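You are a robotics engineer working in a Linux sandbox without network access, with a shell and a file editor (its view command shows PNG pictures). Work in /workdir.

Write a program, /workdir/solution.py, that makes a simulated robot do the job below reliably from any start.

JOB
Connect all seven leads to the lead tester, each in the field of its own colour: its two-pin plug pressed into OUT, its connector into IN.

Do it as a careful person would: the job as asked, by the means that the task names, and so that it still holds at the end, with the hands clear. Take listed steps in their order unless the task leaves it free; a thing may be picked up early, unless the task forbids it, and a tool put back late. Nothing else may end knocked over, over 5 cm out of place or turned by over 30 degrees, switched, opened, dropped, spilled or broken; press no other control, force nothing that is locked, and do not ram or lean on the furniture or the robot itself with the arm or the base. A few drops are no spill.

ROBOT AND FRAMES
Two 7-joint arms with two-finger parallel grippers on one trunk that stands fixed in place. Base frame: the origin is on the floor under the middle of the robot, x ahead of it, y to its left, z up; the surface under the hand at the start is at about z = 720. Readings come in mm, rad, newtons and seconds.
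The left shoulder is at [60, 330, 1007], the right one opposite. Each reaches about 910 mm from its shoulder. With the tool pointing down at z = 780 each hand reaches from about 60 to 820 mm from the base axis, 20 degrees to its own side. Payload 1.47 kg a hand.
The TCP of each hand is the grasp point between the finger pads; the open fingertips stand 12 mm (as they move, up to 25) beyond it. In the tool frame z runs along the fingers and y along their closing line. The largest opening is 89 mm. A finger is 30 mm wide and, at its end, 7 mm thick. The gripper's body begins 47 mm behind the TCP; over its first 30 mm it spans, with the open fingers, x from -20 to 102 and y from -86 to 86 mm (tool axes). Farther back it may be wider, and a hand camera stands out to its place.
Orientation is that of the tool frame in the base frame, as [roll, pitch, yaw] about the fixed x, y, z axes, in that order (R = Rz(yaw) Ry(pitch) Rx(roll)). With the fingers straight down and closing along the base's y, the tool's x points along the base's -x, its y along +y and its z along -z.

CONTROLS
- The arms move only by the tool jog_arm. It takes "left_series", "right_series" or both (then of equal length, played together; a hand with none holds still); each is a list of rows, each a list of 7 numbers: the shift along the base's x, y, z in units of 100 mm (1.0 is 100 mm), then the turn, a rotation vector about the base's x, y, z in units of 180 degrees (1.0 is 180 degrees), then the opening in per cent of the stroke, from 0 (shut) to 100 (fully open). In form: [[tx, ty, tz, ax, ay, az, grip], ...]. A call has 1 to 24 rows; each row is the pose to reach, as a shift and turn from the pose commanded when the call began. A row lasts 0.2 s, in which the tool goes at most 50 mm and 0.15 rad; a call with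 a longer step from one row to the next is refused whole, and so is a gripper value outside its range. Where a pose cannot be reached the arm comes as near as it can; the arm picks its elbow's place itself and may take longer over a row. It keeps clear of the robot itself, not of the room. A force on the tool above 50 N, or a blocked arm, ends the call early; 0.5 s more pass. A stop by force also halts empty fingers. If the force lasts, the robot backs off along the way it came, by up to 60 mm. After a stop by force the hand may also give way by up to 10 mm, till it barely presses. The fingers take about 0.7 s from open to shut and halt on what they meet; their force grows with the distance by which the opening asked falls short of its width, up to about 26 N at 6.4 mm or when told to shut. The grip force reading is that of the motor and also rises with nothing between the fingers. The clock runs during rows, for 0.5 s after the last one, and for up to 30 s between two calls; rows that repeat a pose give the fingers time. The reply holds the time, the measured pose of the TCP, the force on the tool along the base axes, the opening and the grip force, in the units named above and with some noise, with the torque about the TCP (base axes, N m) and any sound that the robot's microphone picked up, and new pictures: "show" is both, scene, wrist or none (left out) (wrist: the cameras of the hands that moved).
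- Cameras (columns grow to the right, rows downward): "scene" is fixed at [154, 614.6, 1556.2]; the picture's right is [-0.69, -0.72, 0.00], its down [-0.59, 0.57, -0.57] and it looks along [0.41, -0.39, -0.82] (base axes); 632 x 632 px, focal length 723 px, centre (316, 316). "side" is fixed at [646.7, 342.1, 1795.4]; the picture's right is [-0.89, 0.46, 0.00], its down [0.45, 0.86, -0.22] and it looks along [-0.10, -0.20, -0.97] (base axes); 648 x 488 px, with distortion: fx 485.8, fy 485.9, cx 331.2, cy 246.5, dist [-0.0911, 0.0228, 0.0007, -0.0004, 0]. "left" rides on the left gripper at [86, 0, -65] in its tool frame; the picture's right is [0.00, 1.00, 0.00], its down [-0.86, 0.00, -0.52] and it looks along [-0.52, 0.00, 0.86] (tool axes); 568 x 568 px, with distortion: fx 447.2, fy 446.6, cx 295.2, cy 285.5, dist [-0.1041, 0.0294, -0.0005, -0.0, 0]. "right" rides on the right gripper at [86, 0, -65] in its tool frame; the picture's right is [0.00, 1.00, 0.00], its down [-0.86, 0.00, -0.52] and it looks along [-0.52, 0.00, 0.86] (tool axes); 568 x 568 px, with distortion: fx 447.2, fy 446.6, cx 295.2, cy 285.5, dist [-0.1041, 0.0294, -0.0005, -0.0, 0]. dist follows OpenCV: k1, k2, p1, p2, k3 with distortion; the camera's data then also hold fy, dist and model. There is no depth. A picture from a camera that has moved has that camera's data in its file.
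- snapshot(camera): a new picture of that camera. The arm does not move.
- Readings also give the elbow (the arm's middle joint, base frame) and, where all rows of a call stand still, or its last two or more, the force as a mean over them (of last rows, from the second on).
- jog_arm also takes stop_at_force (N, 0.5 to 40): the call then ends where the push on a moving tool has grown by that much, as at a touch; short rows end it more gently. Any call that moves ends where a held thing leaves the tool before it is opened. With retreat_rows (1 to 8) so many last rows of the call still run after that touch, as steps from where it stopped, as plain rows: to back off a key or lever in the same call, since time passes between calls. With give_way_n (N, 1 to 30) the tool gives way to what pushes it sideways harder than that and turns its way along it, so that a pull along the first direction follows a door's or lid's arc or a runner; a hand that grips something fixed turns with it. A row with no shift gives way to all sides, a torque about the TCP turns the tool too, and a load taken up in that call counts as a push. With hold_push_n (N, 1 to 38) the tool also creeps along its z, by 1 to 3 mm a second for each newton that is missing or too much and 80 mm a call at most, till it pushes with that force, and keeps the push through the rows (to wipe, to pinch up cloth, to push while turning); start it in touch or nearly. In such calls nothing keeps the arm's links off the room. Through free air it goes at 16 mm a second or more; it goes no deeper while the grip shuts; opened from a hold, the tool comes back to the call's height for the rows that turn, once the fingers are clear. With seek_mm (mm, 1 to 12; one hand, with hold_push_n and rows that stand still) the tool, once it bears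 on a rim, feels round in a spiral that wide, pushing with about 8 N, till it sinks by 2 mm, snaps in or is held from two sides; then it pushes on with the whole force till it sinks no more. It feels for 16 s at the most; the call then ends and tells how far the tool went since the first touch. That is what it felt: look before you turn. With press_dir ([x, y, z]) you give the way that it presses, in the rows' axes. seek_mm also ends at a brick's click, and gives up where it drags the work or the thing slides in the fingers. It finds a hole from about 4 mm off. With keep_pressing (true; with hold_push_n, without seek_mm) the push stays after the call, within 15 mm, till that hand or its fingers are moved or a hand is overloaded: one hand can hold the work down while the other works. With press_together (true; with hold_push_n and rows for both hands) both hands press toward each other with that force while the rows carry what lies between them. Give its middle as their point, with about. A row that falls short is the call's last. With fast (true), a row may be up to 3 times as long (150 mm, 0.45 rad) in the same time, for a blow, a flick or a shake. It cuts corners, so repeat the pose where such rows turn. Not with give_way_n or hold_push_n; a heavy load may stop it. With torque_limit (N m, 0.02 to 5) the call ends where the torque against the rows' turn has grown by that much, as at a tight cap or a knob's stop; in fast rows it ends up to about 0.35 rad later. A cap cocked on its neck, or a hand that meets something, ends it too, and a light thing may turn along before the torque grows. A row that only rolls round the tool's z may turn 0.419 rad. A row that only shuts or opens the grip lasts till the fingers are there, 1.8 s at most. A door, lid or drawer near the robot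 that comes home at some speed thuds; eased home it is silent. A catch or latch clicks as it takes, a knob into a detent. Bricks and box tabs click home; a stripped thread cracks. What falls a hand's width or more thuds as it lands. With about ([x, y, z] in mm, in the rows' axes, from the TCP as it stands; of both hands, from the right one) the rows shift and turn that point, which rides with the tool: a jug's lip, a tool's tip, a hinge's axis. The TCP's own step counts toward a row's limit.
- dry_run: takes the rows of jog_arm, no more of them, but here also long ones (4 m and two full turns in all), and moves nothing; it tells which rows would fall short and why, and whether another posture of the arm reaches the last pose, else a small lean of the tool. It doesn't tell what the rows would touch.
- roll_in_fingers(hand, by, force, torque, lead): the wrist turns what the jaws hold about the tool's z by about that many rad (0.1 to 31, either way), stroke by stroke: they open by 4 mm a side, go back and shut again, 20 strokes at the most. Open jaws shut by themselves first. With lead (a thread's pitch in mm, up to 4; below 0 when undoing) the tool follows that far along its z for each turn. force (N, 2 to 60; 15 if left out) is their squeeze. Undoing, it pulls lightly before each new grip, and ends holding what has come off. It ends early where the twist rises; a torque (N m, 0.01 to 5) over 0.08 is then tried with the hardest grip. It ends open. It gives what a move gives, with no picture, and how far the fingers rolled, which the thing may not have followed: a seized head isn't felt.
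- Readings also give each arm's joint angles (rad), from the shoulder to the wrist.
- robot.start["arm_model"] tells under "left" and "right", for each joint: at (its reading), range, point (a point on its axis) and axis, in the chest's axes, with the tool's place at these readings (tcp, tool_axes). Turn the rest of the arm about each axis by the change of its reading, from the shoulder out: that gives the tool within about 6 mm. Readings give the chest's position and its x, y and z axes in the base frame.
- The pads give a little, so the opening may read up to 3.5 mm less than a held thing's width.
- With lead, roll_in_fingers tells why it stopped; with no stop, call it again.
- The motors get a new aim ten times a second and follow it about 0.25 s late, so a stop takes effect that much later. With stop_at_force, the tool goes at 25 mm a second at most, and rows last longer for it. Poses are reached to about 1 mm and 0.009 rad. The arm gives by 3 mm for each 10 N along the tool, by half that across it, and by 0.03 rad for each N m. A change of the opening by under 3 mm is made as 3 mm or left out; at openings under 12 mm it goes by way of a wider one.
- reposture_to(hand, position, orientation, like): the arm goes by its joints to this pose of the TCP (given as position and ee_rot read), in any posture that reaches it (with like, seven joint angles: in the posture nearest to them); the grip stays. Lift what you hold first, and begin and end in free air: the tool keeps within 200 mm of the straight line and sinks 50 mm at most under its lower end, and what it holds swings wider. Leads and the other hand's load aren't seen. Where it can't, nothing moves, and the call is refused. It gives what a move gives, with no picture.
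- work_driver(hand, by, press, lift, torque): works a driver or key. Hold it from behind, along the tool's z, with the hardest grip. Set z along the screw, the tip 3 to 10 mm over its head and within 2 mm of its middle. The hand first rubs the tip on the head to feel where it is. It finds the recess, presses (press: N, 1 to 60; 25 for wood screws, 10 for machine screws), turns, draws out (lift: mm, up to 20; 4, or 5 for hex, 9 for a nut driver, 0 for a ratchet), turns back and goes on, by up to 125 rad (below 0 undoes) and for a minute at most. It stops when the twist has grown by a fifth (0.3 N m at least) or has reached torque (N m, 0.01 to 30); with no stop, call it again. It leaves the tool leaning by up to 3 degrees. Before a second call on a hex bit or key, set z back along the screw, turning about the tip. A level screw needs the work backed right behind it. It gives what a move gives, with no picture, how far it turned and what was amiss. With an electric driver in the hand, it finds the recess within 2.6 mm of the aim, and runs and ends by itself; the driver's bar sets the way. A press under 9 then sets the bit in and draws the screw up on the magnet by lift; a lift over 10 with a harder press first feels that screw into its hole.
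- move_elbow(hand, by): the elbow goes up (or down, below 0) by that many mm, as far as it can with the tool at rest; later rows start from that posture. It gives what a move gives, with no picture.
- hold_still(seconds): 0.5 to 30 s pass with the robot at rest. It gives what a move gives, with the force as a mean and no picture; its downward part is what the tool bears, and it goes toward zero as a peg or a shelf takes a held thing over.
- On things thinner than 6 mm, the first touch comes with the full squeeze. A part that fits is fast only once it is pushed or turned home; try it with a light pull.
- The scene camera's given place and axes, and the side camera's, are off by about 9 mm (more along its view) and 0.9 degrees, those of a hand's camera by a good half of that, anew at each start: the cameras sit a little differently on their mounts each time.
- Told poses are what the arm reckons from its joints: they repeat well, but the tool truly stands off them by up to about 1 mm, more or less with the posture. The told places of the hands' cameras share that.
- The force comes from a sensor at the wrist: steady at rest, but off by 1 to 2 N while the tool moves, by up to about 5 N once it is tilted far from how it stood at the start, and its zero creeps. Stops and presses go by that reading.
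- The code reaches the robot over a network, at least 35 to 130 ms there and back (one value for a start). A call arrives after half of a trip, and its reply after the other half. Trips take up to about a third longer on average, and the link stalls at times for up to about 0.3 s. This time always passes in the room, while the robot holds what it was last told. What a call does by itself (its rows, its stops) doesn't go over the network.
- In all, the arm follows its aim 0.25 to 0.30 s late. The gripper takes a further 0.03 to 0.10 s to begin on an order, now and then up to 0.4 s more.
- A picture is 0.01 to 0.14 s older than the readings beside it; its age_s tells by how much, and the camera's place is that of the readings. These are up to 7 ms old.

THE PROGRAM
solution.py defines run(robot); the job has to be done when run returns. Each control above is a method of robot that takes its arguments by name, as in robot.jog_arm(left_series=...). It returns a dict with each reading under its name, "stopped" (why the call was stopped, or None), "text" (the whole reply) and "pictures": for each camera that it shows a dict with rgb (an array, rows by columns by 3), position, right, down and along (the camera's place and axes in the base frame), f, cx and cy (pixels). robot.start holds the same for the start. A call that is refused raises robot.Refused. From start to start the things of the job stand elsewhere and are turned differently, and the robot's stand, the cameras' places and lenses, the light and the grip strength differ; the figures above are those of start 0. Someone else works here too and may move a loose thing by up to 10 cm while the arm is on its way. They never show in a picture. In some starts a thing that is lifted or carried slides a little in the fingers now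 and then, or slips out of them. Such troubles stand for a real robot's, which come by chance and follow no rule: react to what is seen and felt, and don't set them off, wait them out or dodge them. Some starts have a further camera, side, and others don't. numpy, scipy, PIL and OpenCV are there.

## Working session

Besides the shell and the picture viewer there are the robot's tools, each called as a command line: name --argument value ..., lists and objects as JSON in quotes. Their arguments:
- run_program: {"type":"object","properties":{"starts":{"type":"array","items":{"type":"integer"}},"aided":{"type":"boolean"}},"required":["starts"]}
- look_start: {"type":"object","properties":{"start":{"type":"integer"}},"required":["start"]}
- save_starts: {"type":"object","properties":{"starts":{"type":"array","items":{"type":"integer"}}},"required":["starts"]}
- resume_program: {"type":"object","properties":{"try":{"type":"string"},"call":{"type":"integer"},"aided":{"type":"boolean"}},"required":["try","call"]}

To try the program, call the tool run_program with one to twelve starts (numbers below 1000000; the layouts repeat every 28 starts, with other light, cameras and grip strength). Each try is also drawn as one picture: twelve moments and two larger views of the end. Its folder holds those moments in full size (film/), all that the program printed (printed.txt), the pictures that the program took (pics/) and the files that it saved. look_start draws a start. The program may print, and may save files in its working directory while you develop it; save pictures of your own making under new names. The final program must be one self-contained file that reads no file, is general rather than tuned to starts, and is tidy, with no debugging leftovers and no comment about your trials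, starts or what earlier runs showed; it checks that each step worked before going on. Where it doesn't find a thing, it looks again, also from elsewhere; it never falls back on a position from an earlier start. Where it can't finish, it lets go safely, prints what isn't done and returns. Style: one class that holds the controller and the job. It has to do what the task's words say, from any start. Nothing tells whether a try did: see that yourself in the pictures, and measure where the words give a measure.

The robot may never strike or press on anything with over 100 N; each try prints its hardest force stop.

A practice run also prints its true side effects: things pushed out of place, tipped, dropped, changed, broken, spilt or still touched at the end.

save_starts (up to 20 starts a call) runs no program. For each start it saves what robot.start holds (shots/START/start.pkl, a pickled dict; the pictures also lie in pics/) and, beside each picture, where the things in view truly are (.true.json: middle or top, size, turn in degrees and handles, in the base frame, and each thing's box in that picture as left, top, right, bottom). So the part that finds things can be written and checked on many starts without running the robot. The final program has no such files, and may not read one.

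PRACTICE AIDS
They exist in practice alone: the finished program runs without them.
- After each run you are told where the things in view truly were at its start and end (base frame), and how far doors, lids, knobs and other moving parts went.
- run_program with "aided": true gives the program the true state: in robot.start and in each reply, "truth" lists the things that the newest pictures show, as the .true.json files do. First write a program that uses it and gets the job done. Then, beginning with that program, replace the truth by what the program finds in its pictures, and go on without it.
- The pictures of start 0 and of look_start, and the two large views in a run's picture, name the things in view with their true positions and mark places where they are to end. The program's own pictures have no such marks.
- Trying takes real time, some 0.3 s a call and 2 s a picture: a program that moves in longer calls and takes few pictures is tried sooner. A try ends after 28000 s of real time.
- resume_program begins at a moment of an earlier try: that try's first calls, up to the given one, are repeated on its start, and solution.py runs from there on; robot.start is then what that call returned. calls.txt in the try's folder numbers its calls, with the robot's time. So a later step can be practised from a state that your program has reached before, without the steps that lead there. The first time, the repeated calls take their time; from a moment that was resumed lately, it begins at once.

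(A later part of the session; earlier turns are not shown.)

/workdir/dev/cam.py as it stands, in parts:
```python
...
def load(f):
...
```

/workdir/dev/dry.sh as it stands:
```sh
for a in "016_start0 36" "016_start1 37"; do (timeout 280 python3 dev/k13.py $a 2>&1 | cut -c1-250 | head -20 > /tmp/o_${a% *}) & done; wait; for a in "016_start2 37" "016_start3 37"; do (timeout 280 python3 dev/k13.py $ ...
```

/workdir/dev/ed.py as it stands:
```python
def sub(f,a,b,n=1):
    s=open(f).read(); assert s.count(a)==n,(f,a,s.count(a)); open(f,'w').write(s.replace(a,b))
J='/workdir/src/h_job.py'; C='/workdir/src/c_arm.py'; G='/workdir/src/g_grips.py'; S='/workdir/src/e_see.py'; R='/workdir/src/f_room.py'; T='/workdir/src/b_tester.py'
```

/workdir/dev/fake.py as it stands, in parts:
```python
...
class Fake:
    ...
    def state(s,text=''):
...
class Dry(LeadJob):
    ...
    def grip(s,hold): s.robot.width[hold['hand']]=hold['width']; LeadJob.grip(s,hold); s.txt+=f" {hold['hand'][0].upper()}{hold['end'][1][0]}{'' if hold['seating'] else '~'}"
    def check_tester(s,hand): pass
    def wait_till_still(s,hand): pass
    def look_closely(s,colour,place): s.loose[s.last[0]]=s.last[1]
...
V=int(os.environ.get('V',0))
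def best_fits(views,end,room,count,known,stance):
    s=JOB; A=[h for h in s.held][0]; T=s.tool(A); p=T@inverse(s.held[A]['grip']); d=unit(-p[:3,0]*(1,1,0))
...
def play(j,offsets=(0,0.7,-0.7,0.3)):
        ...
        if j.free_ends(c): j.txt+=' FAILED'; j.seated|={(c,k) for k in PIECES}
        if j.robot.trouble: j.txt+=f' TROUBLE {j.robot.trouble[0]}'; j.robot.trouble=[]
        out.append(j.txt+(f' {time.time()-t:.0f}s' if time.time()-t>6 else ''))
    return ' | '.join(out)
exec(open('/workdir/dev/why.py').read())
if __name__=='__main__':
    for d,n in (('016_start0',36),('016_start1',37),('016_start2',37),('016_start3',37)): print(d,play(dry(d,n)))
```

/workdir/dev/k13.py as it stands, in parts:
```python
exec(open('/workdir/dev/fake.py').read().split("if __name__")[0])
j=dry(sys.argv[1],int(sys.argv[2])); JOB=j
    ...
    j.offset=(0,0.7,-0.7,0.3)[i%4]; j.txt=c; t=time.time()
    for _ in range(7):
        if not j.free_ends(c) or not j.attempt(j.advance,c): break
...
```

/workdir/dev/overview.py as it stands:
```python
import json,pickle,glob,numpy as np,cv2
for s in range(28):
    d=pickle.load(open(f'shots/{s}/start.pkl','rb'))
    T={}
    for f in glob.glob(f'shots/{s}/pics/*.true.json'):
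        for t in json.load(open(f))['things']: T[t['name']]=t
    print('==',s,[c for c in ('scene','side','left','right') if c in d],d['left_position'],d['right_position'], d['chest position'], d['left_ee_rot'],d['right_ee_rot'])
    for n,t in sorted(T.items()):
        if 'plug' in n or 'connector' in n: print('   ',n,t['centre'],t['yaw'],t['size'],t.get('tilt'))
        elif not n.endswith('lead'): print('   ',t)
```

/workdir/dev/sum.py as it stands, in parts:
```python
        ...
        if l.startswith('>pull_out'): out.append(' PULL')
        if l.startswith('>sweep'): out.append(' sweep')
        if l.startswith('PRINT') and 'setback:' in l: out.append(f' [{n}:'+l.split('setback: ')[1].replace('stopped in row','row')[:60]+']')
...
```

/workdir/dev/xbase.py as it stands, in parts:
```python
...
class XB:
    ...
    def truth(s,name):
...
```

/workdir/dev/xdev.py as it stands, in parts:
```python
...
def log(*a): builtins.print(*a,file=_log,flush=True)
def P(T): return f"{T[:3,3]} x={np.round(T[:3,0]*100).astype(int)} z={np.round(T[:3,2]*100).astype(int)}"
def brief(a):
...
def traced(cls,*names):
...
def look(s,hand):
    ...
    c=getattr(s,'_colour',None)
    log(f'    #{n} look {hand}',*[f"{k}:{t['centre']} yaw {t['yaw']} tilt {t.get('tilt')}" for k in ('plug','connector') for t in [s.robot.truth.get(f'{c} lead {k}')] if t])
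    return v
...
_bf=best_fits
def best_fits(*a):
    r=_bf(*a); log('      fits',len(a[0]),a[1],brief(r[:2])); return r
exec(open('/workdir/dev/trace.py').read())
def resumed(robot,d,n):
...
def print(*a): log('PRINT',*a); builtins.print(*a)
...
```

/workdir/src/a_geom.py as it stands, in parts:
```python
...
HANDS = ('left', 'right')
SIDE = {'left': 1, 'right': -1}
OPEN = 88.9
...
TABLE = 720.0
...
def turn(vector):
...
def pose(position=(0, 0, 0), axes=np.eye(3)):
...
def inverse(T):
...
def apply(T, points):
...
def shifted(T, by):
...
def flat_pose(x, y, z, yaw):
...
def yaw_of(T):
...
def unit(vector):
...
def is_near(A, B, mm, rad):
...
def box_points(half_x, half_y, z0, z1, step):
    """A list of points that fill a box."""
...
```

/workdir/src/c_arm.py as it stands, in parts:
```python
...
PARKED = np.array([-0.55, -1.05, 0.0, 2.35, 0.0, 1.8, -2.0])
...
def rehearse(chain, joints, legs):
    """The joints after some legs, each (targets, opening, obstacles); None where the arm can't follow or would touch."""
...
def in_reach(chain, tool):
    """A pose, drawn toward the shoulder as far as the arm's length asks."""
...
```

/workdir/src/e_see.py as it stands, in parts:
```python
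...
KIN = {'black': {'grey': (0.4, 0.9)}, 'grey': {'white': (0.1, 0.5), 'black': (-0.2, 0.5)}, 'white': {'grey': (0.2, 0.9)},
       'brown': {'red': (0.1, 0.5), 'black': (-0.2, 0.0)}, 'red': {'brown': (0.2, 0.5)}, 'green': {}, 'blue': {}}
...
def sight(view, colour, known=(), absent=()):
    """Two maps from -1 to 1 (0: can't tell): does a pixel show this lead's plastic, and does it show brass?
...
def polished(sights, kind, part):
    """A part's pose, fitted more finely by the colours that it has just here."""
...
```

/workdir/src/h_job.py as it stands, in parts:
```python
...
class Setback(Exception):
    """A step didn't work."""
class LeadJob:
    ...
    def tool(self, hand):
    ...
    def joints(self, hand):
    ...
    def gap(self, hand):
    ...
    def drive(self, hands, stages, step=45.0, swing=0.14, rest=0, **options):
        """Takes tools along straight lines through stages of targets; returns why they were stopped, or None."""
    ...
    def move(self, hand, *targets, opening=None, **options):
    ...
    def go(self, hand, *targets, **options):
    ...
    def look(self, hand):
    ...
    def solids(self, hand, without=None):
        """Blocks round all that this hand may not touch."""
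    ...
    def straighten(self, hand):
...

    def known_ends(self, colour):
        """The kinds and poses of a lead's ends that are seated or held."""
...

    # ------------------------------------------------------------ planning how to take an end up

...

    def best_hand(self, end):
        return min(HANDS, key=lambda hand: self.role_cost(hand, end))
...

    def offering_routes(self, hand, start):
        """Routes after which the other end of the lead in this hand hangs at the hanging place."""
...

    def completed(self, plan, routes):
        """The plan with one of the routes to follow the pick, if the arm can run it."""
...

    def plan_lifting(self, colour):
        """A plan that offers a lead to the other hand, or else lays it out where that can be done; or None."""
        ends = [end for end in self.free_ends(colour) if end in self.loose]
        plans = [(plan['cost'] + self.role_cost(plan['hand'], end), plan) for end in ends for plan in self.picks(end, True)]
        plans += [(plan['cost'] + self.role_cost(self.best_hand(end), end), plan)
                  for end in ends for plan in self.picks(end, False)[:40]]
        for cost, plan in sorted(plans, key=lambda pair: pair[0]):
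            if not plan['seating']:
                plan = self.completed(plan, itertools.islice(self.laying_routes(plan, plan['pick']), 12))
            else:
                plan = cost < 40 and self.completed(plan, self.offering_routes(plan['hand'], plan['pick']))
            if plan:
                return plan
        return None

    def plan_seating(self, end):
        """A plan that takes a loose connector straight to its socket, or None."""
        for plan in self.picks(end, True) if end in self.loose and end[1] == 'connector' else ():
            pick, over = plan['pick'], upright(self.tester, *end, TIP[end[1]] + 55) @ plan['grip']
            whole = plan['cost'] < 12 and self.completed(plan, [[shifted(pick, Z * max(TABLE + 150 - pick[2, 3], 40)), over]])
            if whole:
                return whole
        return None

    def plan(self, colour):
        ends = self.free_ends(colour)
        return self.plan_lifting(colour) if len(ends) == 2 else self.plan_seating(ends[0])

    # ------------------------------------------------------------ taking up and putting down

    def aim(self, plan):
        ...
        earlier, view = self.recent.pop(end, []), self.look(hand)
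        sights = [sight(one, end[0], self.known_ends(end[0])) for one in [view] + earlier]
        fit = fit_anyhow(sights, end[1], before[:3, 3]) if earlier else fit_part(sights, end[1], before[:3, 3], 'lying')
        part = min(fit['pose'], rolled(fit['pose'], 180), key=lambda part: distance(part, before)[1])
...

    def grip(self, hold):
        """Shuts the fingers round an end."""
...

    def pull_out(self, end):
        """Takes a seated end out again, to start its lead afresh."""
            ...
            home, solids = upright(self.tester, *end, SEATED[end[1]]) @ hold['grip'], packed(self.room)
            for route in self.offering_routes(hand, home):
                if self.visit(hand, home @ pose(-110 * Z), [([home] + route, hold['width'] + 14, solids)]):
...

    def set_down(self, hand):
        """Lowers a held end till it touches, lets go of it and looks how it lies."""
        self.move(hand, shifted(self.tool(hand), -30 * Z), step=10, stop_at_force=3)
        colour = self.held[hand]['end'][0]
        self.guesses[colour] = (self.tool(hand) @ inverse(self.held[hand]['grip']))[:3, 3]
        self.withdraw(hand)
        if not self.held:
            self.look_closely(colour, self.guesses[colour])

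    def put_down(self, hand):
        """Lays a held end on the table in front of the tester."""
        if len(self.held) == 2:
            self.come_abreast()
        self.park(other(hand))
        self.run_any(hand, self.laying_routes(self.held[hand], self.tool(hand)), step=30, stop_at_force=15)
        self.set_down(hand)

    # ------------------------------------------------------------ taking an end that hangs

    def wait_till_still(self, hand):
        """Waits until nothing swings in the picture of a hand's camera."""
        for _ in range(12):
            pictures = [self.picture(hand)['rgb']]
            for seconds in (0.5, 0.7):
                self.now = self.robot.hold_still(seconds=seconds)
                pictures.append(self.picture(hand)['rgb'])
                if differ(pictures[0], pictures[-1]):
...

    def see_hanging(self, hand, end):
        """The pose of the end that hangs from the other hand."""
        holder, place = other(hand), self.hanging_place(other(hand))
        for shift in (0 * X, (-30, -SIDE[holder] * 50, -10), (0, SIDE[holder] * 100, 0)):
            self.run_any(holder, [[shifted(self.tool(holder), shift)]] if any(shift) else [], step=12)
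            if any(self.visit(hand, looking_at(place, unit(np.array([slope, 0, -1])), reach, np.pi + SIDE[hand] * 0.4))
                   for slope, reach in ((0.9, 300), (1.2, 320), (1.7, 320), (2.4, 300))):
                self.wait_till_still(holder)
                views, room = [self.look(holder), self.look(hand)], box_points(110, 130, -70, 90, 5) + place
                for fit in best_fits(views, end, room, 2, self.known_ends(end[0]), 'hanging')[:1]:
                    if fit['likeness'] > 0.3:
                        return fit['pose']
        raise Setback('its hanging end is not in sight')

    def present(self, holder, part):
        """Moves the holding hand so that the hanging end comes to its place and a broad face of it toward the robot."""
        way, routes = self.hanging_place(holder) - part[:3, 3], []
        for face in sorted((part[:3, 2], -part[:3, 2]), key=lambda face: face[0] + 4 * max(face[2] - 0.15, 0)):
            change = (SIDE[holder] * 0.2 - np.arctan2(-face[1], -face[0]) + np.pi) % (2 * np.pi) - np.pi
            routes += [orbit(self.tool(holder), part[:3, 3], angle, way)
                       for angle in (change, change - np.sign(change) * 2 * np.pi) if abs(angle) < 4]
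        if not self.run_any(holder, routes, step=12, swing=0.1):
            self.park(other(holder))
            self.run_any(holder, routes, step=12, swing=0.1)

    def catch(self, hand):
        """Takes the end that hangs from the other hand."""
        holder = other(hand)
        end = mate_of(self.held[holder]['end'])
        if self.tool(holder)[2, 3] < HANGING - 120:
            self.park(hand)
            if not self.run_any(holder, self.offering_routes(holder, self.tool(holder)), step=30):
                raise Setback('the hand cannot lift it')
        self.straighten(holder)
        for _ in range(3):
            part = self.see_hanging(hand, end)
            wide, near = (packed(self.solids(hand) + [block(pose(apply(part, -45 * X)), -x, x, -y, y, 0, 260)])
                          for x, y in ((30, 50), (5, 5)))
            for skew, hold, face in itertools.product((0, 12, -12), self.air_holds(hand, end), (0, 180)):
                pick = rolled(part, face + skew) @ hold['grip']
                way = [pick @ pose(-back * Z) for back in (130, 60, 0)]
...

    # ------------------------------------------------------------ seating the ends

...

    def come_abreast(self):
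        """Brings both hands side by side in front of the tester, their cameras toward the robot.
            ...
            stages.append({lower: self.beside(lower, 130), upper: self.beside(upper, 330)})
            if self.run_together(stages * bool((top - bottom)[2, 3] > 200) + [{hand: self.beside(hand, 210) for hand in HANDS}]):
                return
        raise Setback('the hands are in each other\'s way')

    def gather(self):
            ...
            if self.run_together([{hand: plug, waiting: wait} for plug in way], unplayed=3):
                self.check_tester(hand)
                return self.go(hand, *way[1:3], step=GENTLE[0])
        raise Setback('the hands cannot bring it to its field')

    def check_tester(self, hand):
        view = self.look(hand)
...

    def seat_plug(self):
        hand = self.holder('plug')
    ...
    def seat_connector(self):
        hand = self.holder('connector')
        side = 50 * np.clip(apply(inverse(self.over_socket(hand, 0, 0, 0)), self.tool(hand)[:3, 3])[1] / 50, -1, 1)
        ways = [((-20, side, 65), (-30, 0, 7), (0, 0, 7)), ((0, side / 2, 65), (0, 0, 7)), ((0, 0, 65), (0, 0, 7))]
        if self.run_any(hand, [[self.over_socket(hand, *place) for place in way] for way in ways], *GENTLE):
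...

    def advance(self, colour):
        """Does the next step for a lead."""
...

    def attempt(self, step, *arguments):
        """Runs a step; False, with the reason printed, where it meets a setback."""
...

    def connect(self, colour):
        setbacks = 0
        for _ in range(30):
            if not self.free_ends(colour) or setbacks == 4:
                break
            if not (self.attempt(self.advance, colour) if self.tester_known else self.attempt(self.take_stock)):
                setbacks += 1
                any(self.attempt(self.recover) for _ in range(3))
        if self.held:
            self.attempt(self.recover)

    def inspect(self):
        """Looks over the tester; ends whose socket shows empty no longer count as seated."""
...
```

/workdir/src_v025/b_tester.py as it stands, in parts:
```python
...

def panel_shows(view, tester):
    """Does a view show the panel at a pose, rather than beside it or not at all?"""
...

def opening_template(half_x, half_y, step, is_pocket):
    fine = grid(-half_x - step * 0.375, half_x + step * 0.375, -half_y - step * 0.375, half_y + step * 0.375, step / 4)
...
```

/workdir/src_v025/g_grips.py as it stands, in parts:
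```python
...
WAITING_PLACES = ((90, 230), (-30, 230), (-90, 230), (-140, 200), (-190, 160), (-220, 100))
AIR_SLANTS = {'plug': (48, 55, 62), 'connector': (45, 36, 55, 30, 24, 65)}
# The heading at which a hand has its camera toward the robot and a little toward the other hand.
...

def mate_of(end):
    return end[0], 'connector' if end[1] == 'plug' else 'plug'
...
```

```bash
cd /workdir && python3 - <<'E'
exec(open('dev/ed.py').read())
s=open(J).read()
def between(a,b,new):
    global s
    i=s.index(a); j=s.index(b,i); s=s[:i]+new+s[j:]
between('    def known_ends(','    # ------------------------------------------------------------ planning','''    def held_part(self, hand):
        return self.tool(hand) @ inverse(self.held[hand]['grip'])

    def sights(self, views, colour, known=(), hanging=False):
        """What views show of a lead's plastic, less the ends that are known, seated or held."""
        alike = [colour, *(() if hanging else KIN[colour])]
        known = [*known, *((end[1], upright(self.tester, *end, SEATED[end[1]])) for end in self.seated if end[0] in alike),
                 *((hold['end'][1], self.held_part(hand)) for hand, hold in self.held.items())]
        absent = [name for name in FIELDS if hanging or not self.free_ends(name)]
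        return [sight(view, colour, known, absent) for view in views if view]

    def look_closely(self, colour, place):
        """Looks from two sides for a lead's ends at a place, and notes those that are there."""
        hand = other(*self.held) if self.held else self.handy(place)
        views = [self.view_of(hand, place, self.tester[:3, :3] @ (0.25, side * 0.45, -1), 280)
                 for side in (SIDE[hand], -SIDE[hand])]
        known, ends = [], set(self.free_ends(colour)) - {hold['end'] for hold in self.held.values()}
        while ends:
            fits = best_fits(self.sights(views, colour, known), [kind for _, kind in ends], box_points(90, 90, -40, 40, 4) + place, 3)
            if not fits or fits[0]['likeness'] < 0.35:
                break
            end = colour, fits[0]['kind']
            self.loose[end], self.recent[end] = fits[0]['pose'], views
            known.append((end[1], fits[0]['pose']))
            ends.remove(end)

    def locate(self, colour):
        """Looks for a lead's free ends: where it was last, then all over the table."""
        guess, axes = self.guesses.get(colour, apply(self.tester, -180 * X)), self.tester[:3, :3]
        hand, ends = self.handy(guess), self.free_ends(colour)
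        for everywhere in (False, True):
            if everywhere:
                views, room = self.survey(), box_points(370, 600, 8, 120, 7) + (610, 80, TABLE)
            else:
                views = [self.view_of(hand, guess + axes @ (0, side * 70, 0), axes @ (0.2, -side * 0.1, -1), 400)
                         for side in (-SIDE[hand], SIDE[hand])]
                room = box_points(260, 320, 8, 90, 6) + np.append(guess[:2], TABLE)
            visited = []
            for fit in best_fits(self.sights(views, colour), [kind for _, kind in ends], room, 4):
                place = fit['pose'][:3, 3]
                if not all(end in self.loose for end in ends) and all(np.linalg.norm(place - seen) > 60 for seen in visited):
                    self.look_closely(colour, place)
                    visited.append(place)
            if any(end in self.loose for end in ends):
                return

''')
between('    def offering_routes(','    def completed(','''    def offering_routes(self, hold, start):
        """Routes after which the other end of a held lead hangs at the hanging place."""
        hand = hold['hand']
        last = pose(self.hanging_place(hand) + (55, 0, 310), facing(INWARD[hand] * is_backward(hold['grip'])))
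        return self.hanging_routes(hand, start, last)

    def free_rows(self, rows, offsets):
        """Some values of y in front of the tester, sorted by how free the table is at offsets from them."""
        taken = [apply(part, -back * X) for part in self.loose.values() for back in (0, 60, 120, 170)] + [1000 * X]
        return sorted(rows, key=lambda y: -min(90, *(
            np.linalg.norm(taken - self.in_front(y + offset, 0), axis=1).min() for offset in offsets)))

    def laying_poses(self, hold, rows, side, turns, nearer=0):
        """Tool poses that hold an end just over the table in front of the tester, its tip turned from one side."""
        grip = hold['grip']
        for level, y, away in itertools.product((1, 0), rows, turns):
            backward = is_backward(grip)
            axes = facing(yaw_of(self.tester) - side * away + np.pi * backward, level * np.arcsin(grip[0, 2]) * (1 - 2 * backward))
            yield pose(self.in_front(y, 25 - lowest(hand_at(pose(axes=axes), hold['width']))) - nearer * X, axes)

    def laying_routes(self, hold, start):
        """Routes that bring a held end just over the table, turned so that it is easily taken again."""
        hand, end = hold['hand'], hold['end']
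        side, rows = SIDE[self.best_hand(end)], [start[1, 3]]
        hangs = mate_of(end) not in self.seated and start[2, 3] > TABLE + 250 or 'route' not in hold and 'pick' in hold
        if mate_of(end) in self.seated:
            side = SIDE[min(HANDS, key=lambda hand: (not self.air_holds(hand, end)[0]['seating'], hand == 'left'))]
            rows = apply(self.tester, socket_place(*end) - 130 * X)[1] + np.array([0, -50, 50])
        elif hangs:
            rows = self.free_rows((20, 80, -40, 140), side * np.array([-30, 60, 170]))[:3]
        for down in self.laying_poses(hold, rows, side, (1.57, 2.2, 3.0)):
            if hangs:
                last = in_reach(self.chains[hand], pose(self.in_front(down[1, 3] + side * 170, 420), facing(yaw_of(down))))
                yield from (route + [down] for route in self.hanging_routes(hand, start, last))
            else:
                yield [shifted(start, Z * max(TABLE + 130 - start[2, 3], 0)), shifted(down, 90 * Z), down]

''')
between('    def plan_lifting(','    # ------------------------------------------------------------ taking up','''    def plan_lifting(self, colour):
        """A plan that offers a lead to the other hand, or else lays it out where that can be done; or None."""
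        plans = [plan for end in self.free_ends(colour) if end in self.loose
                 for seating in (True, False) for plan in self.picks(end, seating)[:40]]
        for plan in sorted(plans, key=lambda plan: plan['cost'] + self.role_cost(plan['hand'], plan['end'])):
            routes = self.offering_routes if self.may_keep(plan) else self.laying_routes
            whole = self.completed(plan, itertools.islice(routes(plan, plan['pick']), 12))
            if whole:
                return whole
        return None

    def plan_seating(self, end):
        """A plan that takes a loose end so that it can be seated, where the other end is held or seated; or None."""
        for plan in self.picks(end, True) if end in self.loose and (self.held or end[1] == 'connector') else ():
            lifted = shifted(plan['pick'], 70 * Z)
            if self.held:
                routes = [[lifted]]
            else:
                over = upright(self.tester, *end, TIP[end[1]] + 110) @ plan['grip']
                routes = [[lifted, shifted(over, self.tester[:3, :3] @ (-60, y, 0))] for y in (-150, -70, 0)]
            whole = plan['cost'] < 12 and plan['hand'] not in self.held and self.completed(plan, routes)
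            if whole:
                return whole
        return None

    def plan(self, colour):
        ends = self.free_ends(colour)
        return self.plan_lifting(colour) if len(ends) == 2 else self.plan_seating(ends[0])

''')
s=s.replace('''    def best_hand(self, end):''','''    def may_keep(self, hold):
        """Can the lead be connected without changing hands?"""
        return mate_of(hold['end']) in self.seated or self.role_cost(hold['hand'], hold['end']) < 40

    def best_hand(self, end):''')
s=s.replace('''        sights = [sight(one, end[0], self.known_ends(end[0])) for one in [view] + earlier]
''','''        sights = self.sights([view] + earlier, end[0])
''')
between('    def grip(','    def pull_out(','''    def shut(self, hold):
        """Shuts the fingers; returns by how much they stay wider than the end that they should hold."""
        self.go(hold['hand'], opening=0)
        return self.gap(hold['hand']) - hold['width']

    def grip(self, hold):
        error = self.shut(hold)
        if not -2 < error < 8:
            raise Setback('the fingers have not got it')
        self.held[hold['hand']] = dict(hold, seating=hold['seating'] and error < 1.5)

    def take(self, plan):
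        """Takes a loose end and carries it along the plan's route."""
        hand, pick = plan['hand'], self.aim(plan)
        self.loose.pop(mate_of(plan['end']), None)
        self.failed_picks.append(pick)
        self.go(hand, way_in(pick, 25), opening=plan['width'] + 14, step=15)
        self.go(hand, pick, stop_at_force=8)
        self.grip(plan)
        self.failed_picks.pop()
        self.go(hand, *plan['route'], step=30)
        if not self.may_keep(plan):
            self.set_down(hand)

''')
s=s.replace("for route in self.offering_routes(hand, home):","for route in self.offering_routes(hold, home):")
between('    def set_down(','    # ------------------------------------------------------------ taking an end that hangs','''    def set_down(self, hand):
        """Lowers a held end till it touches, lets go of it and looks how it lies."""
        self.move(hand, shifted(self.tool(hand), -30 * Z), step=10, stop_at_force=3)
        colour = self.held[hand]['end'][0]
        self.guesses[colour] = self.held_part(hand)[:3, 3]
        self.withdraw(hand)
        self.look_closely(colour, self.guesses[colour])

    def put_down(self, hand):
        """Lays a held end on the table in front of the tester. A hand with the other end goes down beside it."""
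        hold, mate, side = self.held[hand], other(hand), SIDE[hand]
        if mate in self.held:
            self.come_abreast()
            rows = self.free_rows(side * 110 + np.array([40, 100, -20, 160]), (-40, 0, 40))
            for down, apart in itertools.product(self.laying_poses(hold, rows, side, (2.85, 2.5), 45), (215, 250)):
                beside = pose(self.in_front(down[1, 3] - side * apart, 100) - 20 * X, facing(INWARD[mate]))
                if self.run_together([{hand: shifted(down, up * Z), mate: shifted(beside, up / 2 * Z)} for up in (110, 0)]):
                    break
            else:
                raise Setback('the hands cannot lay it down')
        else:
            self.park(mate)
            self.run_any(hand, self.laying_routes(hold, self.tool(hand)), step=30, stop_at_force=15)
        self.set_down(hand)

''')
between('    def see_hanging(','    # ------------------------------------------------------------ seating the ends','''    def see_hanging(self, hand, end):
        """The pose of the end that hangs from the other hand, and the sights that show it."""
        holder, place = other(hand), self.hanging_place(other(hand))
        for shift in (0 * X, (-30, -SIDE[holder] * 50, -10), (0, SIDE[holder] * 100, 0)):
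            self.run_any(holder, [[shifted(self.tool(holder), shift)]] if any(shift) else [], step=12)
            if any(self.visit(hand, looking_at(place, unit(np.array([slope, 0, -1])), reach, np.pi + SIDE[hand] * 0.4))
                   for slope, reach in ((0.9, 300), (1.2, 320), (1.7, 320), (2.4, 300))):
                self.wait_till_still(holder)
                sights = self.sights([self.look(holder), self.look(hand)], end[0], hanging=True)
                for stance in ('hanging', 'any'):
                    for fit in best_fits(sights, [end[1]], box_points(110, 130, -50, 110, 5) + place, 2, stance):
                        if fit['likeness'] > 0.3 and fit['pose'][2, 3] > TABLE + 35:
                            return polished(sights, end[1], fit['pose']), sights
        raise Setback('its hanging end is not in sight')

    def catching(self, hand, end, part):
        """The hold with which a hand can take a hanging end, and that end's pose with the face to take it by; or None."""
        wide, near = (packed(self.solids(hand) + [block(pose(apply(part, -45 * X)), -x, x, -y, y, 0, 260)])
                      for x, y in ((30, 50), (5, 5)))
        for hold, face in itertools.product(self.air_holds(hand, end), (part, rolled(part, 180))):
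            way = [face @ hold['grip'] @ pose(-back * Z) for back in (130, 60, 0)]
            legs = [(way[:1], OPEN, wide), (way[1:], hold['width'] + 30, near),
                    ([self.beside(hand, 130)], hold['width'], packed(self.solids(hand)))]
            if -0.5 < SIDE[hand] * bearing(way[0]) < 0.22 and rehearse(self.chains[hand], self.joints(hand), legs) is not None:
                return hold, face
        return None

    def present(self, hand, end, part):
        """Moves the holding hand so that the hanging end comes to its place, turned so that this hand can take it."""
        holder, place, angles = other(hand), self.hanging_place(other(hand)), []
        for hold, face in itertools.product(self.air_holds(hand, end)[:3], (part, rolled(part, 180))):
            change = (-SIDE[hand] * 0.15 - bearing(face @ hold['grip']) + np.pi) % (2 * np.pi) - np.pi
            if self.catching(hand, end, pose(place, turn(Z * change) @ part[:3, :3])):
                angles += [change, change - np.sign(change) * 2 * np.pi]
        routes = [orbit(self.tool(holder), part[:3, 3], angle, place - part[:3, 3])
                  for angle in sorted(angles, key=abs) if abs(angle) < 4]
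        if not self.run_any(holder, routes, step=12, swing=0.1):
            self.park(hand)
            if not self.run_any(holder, routes, step=12, swing=0.1):
                raise Setback('its hanging end cannot be got at')

    def close_in(self, hold, part, sights):
        """Looks once more at a hanging end from close by, and grips it. Where it sits askew, the hand turns round it."""
        hand, (colour, kind) = hold['hand'], hold['end']
        self.go(hand, part @ hold['grip'] @ pose(-130 * Z))
        part = polished(sights + self.sights([self.look(hand)], colour, hanging=True), kind, part)
        self.go(hand, part @ hold['grip'] @ pose(-60 * Z), opening=hold['width'] + 30)
        self.go(hand, part @ hold['grip'], step=20)
        for skew in (16, -16):
            if not 1.5 < self.shut(hold) < 8:
                break
            self.go(hand, opening=hold['width'] + 14)
            self.run_any(hand, [[rolled(part, skew) @ hold['grip']]], swing=0.06, rest=5)
        self.grip(hold)

    def catch(self, hand):
        """Takes the end that hangs from the other hand."""
        holder = other(hand)
        end = mate_of(self.held[holder]['end'])
        self.loose.pop(end, None)
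        if self.tool(holder)[2, 3] < HANGING - 120:
            self.park(hand)
            self.straighten(holder)
            if not self.run_any(holder, self.offering_routes(self.held[holder], self.tool(holder)), step=30):
                raise Setback('the hand cannot lift it')
        self.straighten(holder)
        for _ in range(4):
            part, sights = self.see_hanging(hand, end)
            found = self.catching(hand, end, part)
            if found:
                return self.close_in(*found, sights)
            self.present(hand, end, part)
        raise Setback('its hanging end cannot be got at')

''')
between('    def come_abreast(','    def come_abreast(','''    def tip_height(self, hand):
        return (self.tool(hand) - self.over_socket(hand, 0, 0, 0))[2, 3]

''')
s=s.replace('''            if self.run_together(stages * bool((top - bottom)[2, 3] > 200) + [{hand: self.beside(hand, 210) for hand in HANDS}]):
                return
''','''            if self.run_together(stages * bool((top - bottom)[2, 3] > 200) + [{hand: self.beside(hand, 210) for hand in HANDS}]):
                return [self.straighten(hand) for hand in HANDS]
''')
s=s.replace('''        self.come_abreast()
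        for one in HANDS:
            self.straighten(one)
''','''        self.come_abreast()
        self.check_tester()
''').replace('''                self.check_tester(hand)
''','')
between('    def check_tester(','    def seat_plug(','''    def check_tester(self):
        """Looks whether the tester still stands where it was, and follows it if it has been moved."""
        views = [self.look(hand) for hand in HANDS]
        found, match = find_tester(views)
        if match > 0.3 and not is_near(found, self.tester, 8, 0.05):
            tracks = [track for view in views for track in [track_tester(view, found, 14.0)] if track]
            for found, _, _ in sorted(tracks, key=lambda track: len(track[1]))[-1:]:
                self.tester = flat_pose(*found[:2, 3], self.tester[2, 3], yaw_of(found))

    def carry(self, hand, *places, **options):
        """Takes the tip of a held end through places by its socket; a hand with the other end goes along."""
        shifts = [(self.over_socket(hand, *place) - self.tool(hand))[:3, 3] for place in places]
        self.drive(list(self.held), [[shifted(self.tool(one), by) for one in self.held] for by in shifts], 15, **options)

    def plough(self, hand, furrow):
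        """Pushes cords off the socket with the tip of the held end, along places (x, y) just over the panel."""
        self.carry(hand, (0, 0, 45), (*furrow[0], 45), (*furrow[0], 8), stop_at_force=10)
        self.move(hand, self.over_socket(hand, *furrow[0], -3), step=2, stop_at_force=2)
        height = min(self.tip_height(hand) + 2.5, 4)
        for place in furrow:
            self.carry(hand, (*place, height), stop_at_force=6)

    def shift_grip(self, hand):
        """Takes a half seated end anew, a little higher and squarely over its socket."""
        hold, height = self.held[hand], self.tip_height(hand)
        self.go(hand, opening=hold['width'] + 8)
        self.go(hand, self.over_socket(hand, 3, 0, height + 3.5), step=4)
        self.grip(dict(hold, grip=inverse(upright(self.tester, *hold['end'], TIP[hold['end'][1]] + height)) @ self.tool(hand)))

    def press_in(self, hand):
        """Feels for the socket, presses the held end home and lets go of it."""
        self.look(hand)
        shifted_grip = False
        for reach, furrow in TRIES:
            if furrow:
                self.plough(hand, furrow)
            self.go(hand, self.over_socket(hand, 0, 0, reach + 1), step=20)
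            self.move(hand, rest=1, hold_push_n=28, press_dir=[0, 0, -1], seek_mm=reach)
            if 'heard: snap' not in self.now['text'] and self.tip_height(hand) < -9:
                if not shifted_grip:
                    self.shift_grip(hand)
                    shifted_grip = True
                self.move(hand, rest=9, hold_push_n=36, press_dir=[0, 0, -1])
            if 'heard: snap' in self.now['text']:
                self.seated.add(self.held[hand]['end'])
                return self.withdraw(hand)
            self.go(hand, shifted(self.tool(hand), 24 * Z), step=8)
        self.go(hand, self.over_socket(hand, -40, 0, 70))
        self.held[hand]['seating'] = False
        raise Setback('it does not go in')

''')
s=s.replace('''        hand = self.holder('connector')
        side =''','''        hand = self.holder('connector')
        self.straighten(hand)
        side =''')
between('    def advance(','    def attempt(','''    def take_up(self, colour):
        plan = self.plan(colour)
        if not (plan and self.may_keep(plan)) and not all(end in self.loose for end in self.free_ends(colour)):
            self.locate(colour)
            plan = self.plan(colour)
        ends = self.free_ends(colour)
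        if plan:
            self.take(plan)
        elif len(ends) == 1:
            self.pull_out(mate_of(ends[0]))
        else:
            raise Setback('the hands cannot get at it' if any(end in self.loose for end in ends) else 'it is not in sight')

    def advance(self, colour):
        """Does the next step for a lead."""
        self.note_slips()
        unfit = [hand for hand, hold in self.held.items() if not hold['seating']]
        if not self.held:
            self.take_up(colour)
        elif len(self.free_ends(colour)) == 1:
            self.put_down(*unfit) if unfit else self.seat_connector()
        elif len(self.held) == 1:
            (hand, hold), = self.held.items()
            plan = self.plan_seating(mate_of(hold['end']))
            self.put_down(hand) if not self.may_keep(hold) else self.take(plan) if plan else self.catch(other(hand))
        else:
            unfit = [hand for hand in unfit if self.air_holds(hand, self.held[hand]['end'])[0]['seating']]
            self.put_down(unfit[0]) if unfit else self.seat_plug()

    def note_slips(self):
        """Forgets what has slipped from the fingers, and draws the empty hands back."""
        for hand in HANDS:
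            if hand in self.held and self.gap(hand) < self.held[hand]['width'] - 5:
                self.guesses[self.held.pop(hand)['end'][0]] = self.tool(hand)[:3, 3]
            if hand not in self.held and self.openings[hand] < OPEN:
                self.withdraw(hand)

    def let_go(self):
        """Puts down what the hands hold."""
        self.note_slips()
        for hand in sorted(self.held, key=lambda hand: self.tool(hand)[2, 3]):
            if not self.attempt(self.put_down, hand) and hand in self.held:
                self.set_down(hand)

''')
between('    def connect(','    def inspect(','''    def connect(self, colour):
        """Works at a lead till it is connected. After two setbacks in a row it starts afresh, after six it gives up."""
        outcomes = []
        while self.free_ends(colour) and outcomes.count(False) < 6 and len(outcomes) < 30:
            outcomes.append(self.attempt(self.advance, colour) if self.tester_known else self.attempt(self.take_stock))
            if outcomes[-2:] == [False, False]:
                self.attempt(self.let_go)
        any(self.attempt(self.let_go) for _ in range(3))

''')
open(J,'w').write(s)
sub(G,'''def mate_of(''','''def is_backward(grip):
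    """Is the camera on the cord's side?"""
    return bool(grip[0, 0] < 0)


def bearing(tool):
    """The heading in which the fingers point."""
    return np.arctan2(tool[1, 2], tool[0, 2])


def mate_of(''')
sub(G,'''AIR_SLANTS =''','''# Tries at a socket: how widely to feel for it, and along which places (mm) to push cords off it first.
TRIES = ((4, ()), (5, ((0, 72), (0, -13), (0, 0), (16, 0), (-16, 0))), (7, ((-30, 0), (36, 0), (0, 0), (0, 20), (0, -13))),
         (11, ((16, 72), (16, -13), (-16, -13), (-16, 20))))
AIR_SLANTS =''')
t=open(T).read(); i=t.index('def panel_shows'); j=t.index('def opening_template'); open(T,'w').write(t[:i]+t[j:])
E
grep -n "hangs" src/h_job.py
```

```text
4:# One hand lifts a lead by an end and the other takes the end that hangs down. The plug goes in, then the connector.
294:        """The holds from which a hand can seat an end that it takes where that stands or hangs; the best first."""
349:        """Routes that lift a lead by one end till it hangs free, and bring it round the seated leads to a last pose."""
360:        """Routes after which the other end of a held lead hangs at the hanging place."""
383:        hangs = mate_of(end) not in self.seated and start[2, 3] > TABLE + 250 or 'route' not in hold and 'pick' in hold
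387:        elif hangs:
390:            if hangs:
535:    # ------------------------------------------------------------ taking an end that hangs
551:        """The pose of the end that hangs from the other hand, and the sights that show it."""
606:        """Takes the end that hangs from the other hand."""
640:        The upper hand turns first, while the cord hangs straight and cannot wind round its fingers."""
```

```bash
cd /workdir && python3 - <<'E'
exec(open('dev/ed.py').read())
s=open(J).read()
def between(a,b,new):
    global s
    i=s.index(a); j=s.index(b,i); s=s[:i]+new+s[j:]
between('    def laying_routes(','    def completed(','''    def laying_routes(self, hold, start):
        """Routes that bring a held end just over the table, turned so that it is easily taken again."""
        hand, end = hold['hand'], hold['end']
        side, rows = SIDE[self.best_hand(end)], [SIDE[hand] * 110, 0]
        if mate_of(end) in self.seated:
            side = SIDE[min(HANDS, key=lambda hand: (not self.air_holds(hand, end)[0]['seating'], hand == 'left'))]
            rows = apply(self.tester, socket_place(*end) - 130 * X)[1] + np.array([0, -50, 50])
        elif not (hand in self.held and mate_of(end) in self.loose):
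            rows = self.free_rows((20, 80, -40, 140), side * np.array([-30, 60, 170]))[:3]
            for down in self.laying_poses(hold, rows, side, (1.57, 2.2, 3.0)):
                last = in_reach(self.chains[hand], pose(self.in_front(down[1, 3] + side * 170, 420), facing(yaw_of(down))))
                yield from (route + [down] for route in self.hanging_routes(hand, start, last))
        for down in self.laying_poses(hold, rows, side, (1.57, 2.2, 3.0)):
            yield [shifted(start, Z * max(TABLE + 130 - start[2, 3], 0)), shifted(down, 90 * Z), down]

''')
open(J,'w').write(s)
# dev tools
sub('/workdir/dev/xdev.py',"r=_bf(*a); log('      fits',len(a[0]),a[1],brief(r[:2])); return r","r=_bf(*a); log('      fits',len(a[0]),a[4:],*[f['kind'][0]+brief(f) for f in r[:2]]); return r\n_pol=polished\ndef polished(*a):\n    r=_pol(*a); log('      polished',len(a[0]),P(r)); return r")
sub('/workdir/dev/xdev.py',"""for k in ('plug','connector') for t in [s.robot.truth.get(f'{c} lead {k}')] if t])""","""for k in ('plug','connector') for t in [s.robot.truth.get(f'{c} lead {k}')] if t],*[f"inhand {h[0]} {np.round(apply(inverse(s.held_part(h)),t['centre']))}" for h,o in s.held.items() for t in [s.robot.truth.get('%s lead %s'%o['end'])] if t])""")
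open('/workdir/dev/trace.py','w').write("traced(LeadJob,'locate','aim','press_in','advance','take_stock','inspect','see_hanging','present','gather','put_down','pull_out','let_go','plough','shift_grip','grip','catch','close_in','look_closely','check_tester')\n")
f='/workdir/dev/fake.py'
sub(f,"    def check_tester(s,hand): pass\n","    def check_tester(s): pass\n    def sights(s,*a,**k): return []\n")
sub(f,"def best_fits(views,end,room,count,known,stance):","def polished(s,k,p): return p\ndef best_fits(*a):")
sub('/workdir/dev/sum.py',"if l.startswith('>sweep'): out.append(' sweep')","if l.startswith('>plough'): out.append(' plough')\n        if l.startswith('>shift_grip'): out.append(' shift')\n        if l.startswith('>let_go') and len(out) and out[-1].endswith(']'): out.append(' AFRESH')")
E
sed -i 's/for _ in range(7):/for _ in range(9):/' dev/k13.py; time sh dev/dry.sh
```

```text
grey Lp~ Rc downL [the hands cannot lay it down] FAILED 2s|green Lp p Rc 1s|brown Lp~ p Rc downL lay[347 149]-154 Lp 1s|blue Lp Rc 1s|white Rc Lp 1s|red Lp p Rc 1s|black Rc p Lp 1s
grey Rc~ Lp downR lay[329  51]175 Rc 1s|green Lp p Rc 1s|brown Lp p Rc 1s|blue Lp Rc 1s|white Rc Lp [the hands cannot bring it to its field] FAILED 2s|red Lp p Rc 1s|black Rp p Lc downL lay[341 268]-176 Lc 2s
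grey Rc Lp 1s|green Lp p Rc 1s|brown Lp~ p Rc downL lay[326 149]-165 Lp 1s|blue Lp Rc 1s|white Rc Lp 1s|red Lp~ p Rc downL lay[326 149]-165 Lp [the hands cannot bring it to its field] FAILED 2s|black Rc p Lp 1s
grey Rp~ Lc downR lay[366  -4]162 Rp 1s|green Lp p Rc 1s|brown Lc~ p Rp downL lay[384 150]-164 Lc 1s|blue Lp Rc 1s|white Rc Lp 1s|red Lp~ p Rc downL lay[386 150]-164 Lp 1s|black Rc p Lp 2s|
real	0m20.297s
user	0m38.706s
sys	0m0.227s
```

```bash
cd /workdir && grep -l "layouts.pkl" dev/*.py; python3 - <<'E'
import pickle
L=pickle.load(open('dev/layouts.pkl','rb')); print(type(L),len(L)); x=L[0]; print(type(x), str(x)[:900])
T=pickle.load(open('dev/testers.pkl','rb')); print(type(T),len(T),str(T[0])[:300])
E
grep -h -B1 -A6 "layouts.pkl" dev/k1[0-2].py dev/overview.py | head -40; ls shots/0 shots/0/pics; grep -n "class\|^def " dev/overview.py
```

```text
dev/k4.py
<class 'dict'> 28
<class 'dict'> {('brown', 'plug'): array([[-1.73648178e-01, -9.84807753e-01,  0.00000000e+00,
         7.58000000e+02],
       [ 9.84807753e-01, -1.73648178e-01,  0.00000000e+00,
         1.81000000e+02],
       [ 0.00000000e+00,  0.00000000e+00,  1.00000000e+00,
         7.27500000e+02],
       [ 0.00000000e+00,  0.00000000e+00,  0.00000000e+00,
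         1.00000000e+00]]), ('brown', 'connector'): array([[-1.73648178e-01, -9.84807753e-01,  0.00000000e+00,
         8.09000000e+02],
       [ 9.84807753e-01, -1.73648178e-01,  0.00000000e+00,
         1.88000000e+02],
       [ 0.00000000e+00,  0.00000000e+00,  1.00000000e+00,
         7.27000000e+02],
       [ 0.00000000e+00,  0.00000000e+00,  0.00000000e+00,
         1.00000000e+00]]), ('red', 'plug'): array([[ 6.15661475e-01,  7.88010754e-01,  0.00000000e+00,
         7.67000000e+02],
       [-7.88010754e-01,  6.15661475e-01,  0.00000000e+00,
         3.
<class 'dict'> 28 [[ 9.90268069e-01 -1.39173101e-01  0.00000000e+00  5.86777727e+02]
 [ 1.39173101e-01  9.90268069e-01  0.00000000e+00  1.46010549e+02]
 [ 0.00000000e+00  0.00000000e+00  1.00000000e+00  7.75000000e+02]
 [ 0.00000000e+00  0.00000000e+00  0.00000000e+00  1.00000000e+00]]
shots/0:
pics
start.pkl

shots/0/pics:
000_left.json
000_left.png
000_left.true.json
000_right.json
000_right.png
000_right.true.json
000_scene.json
000_scene.png
000_scene.true.json
000_side.json
000_side.png
000_side.true.json
```

```bash
cd /workdir && cat > dev/d28.py <<'E'
# dry run over layouts: d28.py [layouts...]   env C=colours, V=n
exec(open('/workdir/dev/fake.py').read().split("if __name__")[0])
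LAY=pickle.load(open('/workdir/dev/layouts.pkl','rb')); TES=pickle.load(open('/workdir/dev/testers.pkl','rb'))
def lay(n):
    j=Dry(Fake(pickle.load(open(f'/workdir/shots/{n}/start.pkl','rb')))); j.tester=TES[n]; j.tester_known=True; j.loose=dict(LAY[n])
    j.room=walls(max(575,max(p[1,3] for p in j.loose.values())+150)); j.offset=0; return j
def one(n):
    global JOB
    JOB=j=lay(n); out=[]
    for i,c in enumerate(FIELDS):
        j.offset=(0,0.7,-0.7,0.3)[(i+n)%4]; j.txt=c[:3]; t=time.time()
        if (c,'plug') not in j.loose: j.txt+=' ?'
        elif c in os.environ.get('C',c):
            for _ in range(9):
                if not j.free_ends(c) or not j.attempt(j.advance,c): break
            if j.free_ends(c): j.txt+=' FAILED'
        else: j.txt=''
        if j.free_ends(c): j.seated|={(c,k) for k in PIECES}; j.held={}; j.robot.q={h:PARKED.copy() for h in HANDS}; j.openings={h:OPEN for h in HANDS}; j.robot.gap=dict(j.openings); j.now=j.robot.state(); [j.loose.pop((c,k),0) for k in PIECES]
        if j.robot.trouble: j.txt+=f' TROUBLE {j.robot.trouble[0]}'; j.robot.trouble=[]
        import re
        x=re.sub(r' p\b| lay\[.*?\]-?\d+','',j.txt) if not os.environ.get('F') else j.txt
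        if x and (os.environ.get('F') or not re.fullmatch(r'... (Lp Rc|Rc Lp)',x)): out.append(x.replace('the hands ','')+(f' {time.time()-t:.0f}s' if time.time()-t>6 else ''))
    return f'{n}: '+' | '.join(out)
if __name__=='__main__':
    from multiprocessing import Pool
    for r in Pool(2).imap(one,list(map(int,sys.argv[1:])) or range(28)): print(r,flush=True)
E
time OMP_NUM_THREADS=1 python3 dev/d28.py 2>&1 | cut -c1-330
```

```text
0: gre ? | gre ? | bro Lp~ Rc downL Lp | blu Lp~ Rc downL Lp | bla Rp Lc
1: gre ? | gre ? | blu Lp~ Rc downL Lp | whi Rc Lp [cannot bring it to its field] FAILED | bla Rp Lc
2: gre ? | gre ? | bro Lp~ Rc downL Lp | blu Lp~ Rc downL Lp | red Lp~ Rc downL Lp | bla Rp Lc [are in each other's way] FAILED
3: gre ? | gre ? | bro Lp~ Rc downL Lp | red Lp~ Rc downL Lp | bla Rp Lc
4: gre ? | gre ? | bro Rp~ Lc downR Rp | bla Rp Lc
5: gre ? | gre ? | bro Lp~ Rc downL Lp | blu Lp~ Rc downL Lp | whi Rc Lp [cannot bring it to its field] FAILED | red Lp~ Rc downL Lp [cannot bring it to its field] FAILED | bla Lp~ Rc downL Lp
6: gre ? | gre ? | bro Lp~ Rc downL Lp
7: gre ? | gre ? | bro Lp~ Rc downL Lp | blu Lp~ Rc downL Lp
8: gre ? | gre ? | bro Lp~ Rc downL Lp | bla Rp Lc
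9: gre ? | gre ? | bro Lp~ Rc downL Lp | red Lp~ Rc downL Lp | bla Rp Lc
10: gre ? | gre ? | bro Lp~ Rc downL [cannot lay it down] FAILED | blu Lp~ Rc downL Lp | red Lp~ Rc downL Lp | bla Rp Lc
11: gre ? | gre ? | bla Rp Lc
12: gre ? | gre ? | blu Lp~ Rc downL Lp | red Lp~ Rc downL Lp | bla Rp~ Lc downR Rp
13: gre ? | gre ? | bro Lp~ Rc downL Lp | blu Lp~ Rc downL Lp | red Lp~ Rc downL Lp | bla Rp Lc
14: gre ? | gre ? | bro Lp~ Rc downL Lp | red Lp~ Rc downL Lp | bla Rp Lc downL Lc
15: gre ? | gre ? | bro Lp~ Rc downL Lp | blu Lp~ Rc downL Lp | red Lp~ Rc downL Lp [cannot bring it to its field] FAILED | bla Rc Lp [cannot bring it to its field] FAILED
16: gre ? | gre ? | blu Lp~ Rc downL Lp | red [cannot get at it] FAILED | bla Rp Lc
17: gre ? | gre ? | bla Rp Lc
18: gre ? | gre ? | blu Lp~ Rc downL Lp | red Lp~ Rc downL [cannot lay it down] FAILED | bla Rp Lc downL Rc
19: gre ? | gre ? | bro Lp~ Rc downL Lp | blu Lp~ Rc downL Lp | red Lp~ Rc downL Lp [cannot bring it to its field] FAILED | bla Rc Lp [cannot bring it to its field] FAILED
20: gre ? | gre ? | bro Lp~ Rc downL Lp | red Lp~ Rc downL Lp | bla Rp Lc [are in each other's way] FAILED
21: gre ? | gre ? | bro Lp~ Rc downL Lp | blu Lp~ Rc downL Lp | whi Rc Lp [cannot bring it to its field] FAILED | red Lp~ Rc downL Lp | bla Rc~ Lp downR Lc
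22: gre ? | gre ? | blu Lp~ Rc downL Lp | red Lp~ Rc downL Lp [cannot bring it to its field] FAILED | bla Rp Lc [are in each other's way] FAILED
23: gre ? | gre ? | bro Lp~ Rc~ downL Lp [cannot bring it to its field] FAILED | blu Lp~ Rc~ downL Lp [cannot bring it to its field] FAILED | whi Rc~ Lp [cannot bring it to its field] FAILED | red [cannot get at it] FAILED | bla Rc~ Lp [cannot bring it to its field] FAILED
24: gre ? | gre ? | bro Lp~ Rc downL Lp | blu Lp~ Rc downL Lp | whi Rc Lp [cannot bring it to its field] FAILED | bla Rc Lp TROUBLE (185, 'left', array([581., 219., 952.]), [-0.84, 0.07, 0.82, 2.37, -1.37, -0.1, -2.03])
25: gre ? | gre ? | bro Lp~ Rc downL Lp | red Lp~ Rc downL Lp | bla Rc Lp [cannot bring it to its field] FAILED
26: gre ? | gre ? | bro Lp~ Rc downL Lp | bla Rp Lc
27: gre ? | gre ? | bro Lp~ Rc downL Lp | bla Rp Lc
real	1m57.398s
user	3m46.028s
sys	0m0.137s
```

```bash
cd /workdir && V=4 OMP_NUM_THREADS=1 python3 dev/d28.py 1 2 10 15 2>&1 | cut -c1-230 | sed 's/| /\n/g' | grep -v "^ *$" | head -60
```

```text
1: gre ? 
gre ? 
blu Lp~ Rc downL Lp 
whi Rc Lp [cannot bring it to its field]
     leg0.0 touch [448. 200. 830.] block3 at [-110.    0.  900.] half [ 90.  70. 900.] ball245/251 [  -1.  114. 1209.   58.] by -10.1
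     leg0.0 touch [448. 200. 839.] block3 at [-110.    0.  900.] half [ 90.  70. 900.] ball245/251 [  -2.  118. 1213.   58.] by -6.6
     leg0.0 touch [448. 200. 830.] block3 at [-110.    0.  900.] half [ 90.  70. 900.] ball245/251 [  -1.  114. 1209.   58.] by -10.1
     leg0.0 touch [448. 200. 839.] block3 at [-110.    0.  900.] half [ 90.  70. 900.] ball245/251 [  -2.  118. 1213.   58.] by -6.6
 FAILED 
bla Rp Lc
2: gre ? 
gre ? 
bro Lp~ Rc downL Lp 
blu Lp~ Rc downL Lp 
red Lp~ Rc downL Lp 
bla Rp Lc [are in each other's way]
     leg0.0 touch [353. -21. 831.] block18 at [ 360.  -93. 1194.] half [84. 69. 75.] ball250/251 [ 272.   -4. 1079.   52.] by -3.7
     leg0.0 touch [362.  37. 860.] block18 at [ 351.  -96. 1208.] half [84. 69. 75.] ball240/251 [ 286.   15. 1094.   50.] by -5.6
     leg0.0 touch [362.  37. 839.] block18 at [ 368. -104. 1177.] half [84. 69. 75.] ball240/251 [ 286.   15. 1073.   50.] by -3.4
     leg0.0 touch [362.  37. 860.] block18 at [ 368. -104. 1202.] half [84. 69. 75.] ball240/251 [ 286.   15. 1094.   50.] by -0.8
 FAILED
10: gre ? 
gre ? 
bro Lp~ Rc downL [cannot lay it down]
     leg0.0 reach [388. 122. 916.] q=[0.54, -0.15, 0.09, 2.35, -0.14, 1.03, -3.03] err=0.0
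     leg0.0 reach [388. 122. 916.] q=[0.54, -0.15, 0.09, 2.35, -0.14, 1.03, -3.03] err=0.0
     leg0.0 reach [386. 123. 914.] q=[0.54, -0.14, 0.08, 2.34, -0.12, 1.05, -3.05] err=0.0
     leg0.0 reach [386. 123. 914.] q=[0.54, -0.14, 0.08, 2.34, -0.12, 1.05, -3.05] err=0.0
 FAILED 
blu Lp~ Rc downL Lp 
red Lp~ Rc downL Lp 
bla Rp Lc
15: gre ? 
gre ? 
bro Lp~ Rc downL Lp 
blu Lp~ Rc downL Lp 
red Lp~ Rc downL Lp [cannot bring it to its field]
     leg0.0 jump [503. 211. 896.] q=[-0.47, -0.14, 0.56, 2.57, -1.54, -0.06, -1.54]
     leg0.0 jump [495. 201. 862.] q=[-0.15, -0.03, 0.3, 2.54, -1.65, 0.04, -1.39]
     leg0.0 jump [503. 211. 896.] q=[-0.47, -0.14, 0.56, 2.57, -1.54, -0.06, -1.54]
     leg0.0 jump [495. 201. 862.] q=[-0.15, -0.03, 0.3, 2.54, -1.65, 0.04, -1.39]
 FAILED 
bla Rc Lp [cannot bring it to its field]
     leg0.0 reach [515. 255. 896.] q=[-0.63, -0.14, 0.58, 2.65, -1.14, -0.16, -2.05] err=2.6
     leg0.0 jump [508. 244. 860.] q=[-0.18, 0.01, 0.19, 2.49, -1.87, -0.04, -1.29]
     leg0.0 reach [515. 255. 896.] q=[-0.63, -0.14, 0.58, 2.65, -1.14, -0.16, -2.05] err=2.6
     leg0.0 jump [508. 244. 860.] q=[-0.18, 0.01, 0.19, 2.49, -1.87, -0.04, -1.29]
 FAILED
```

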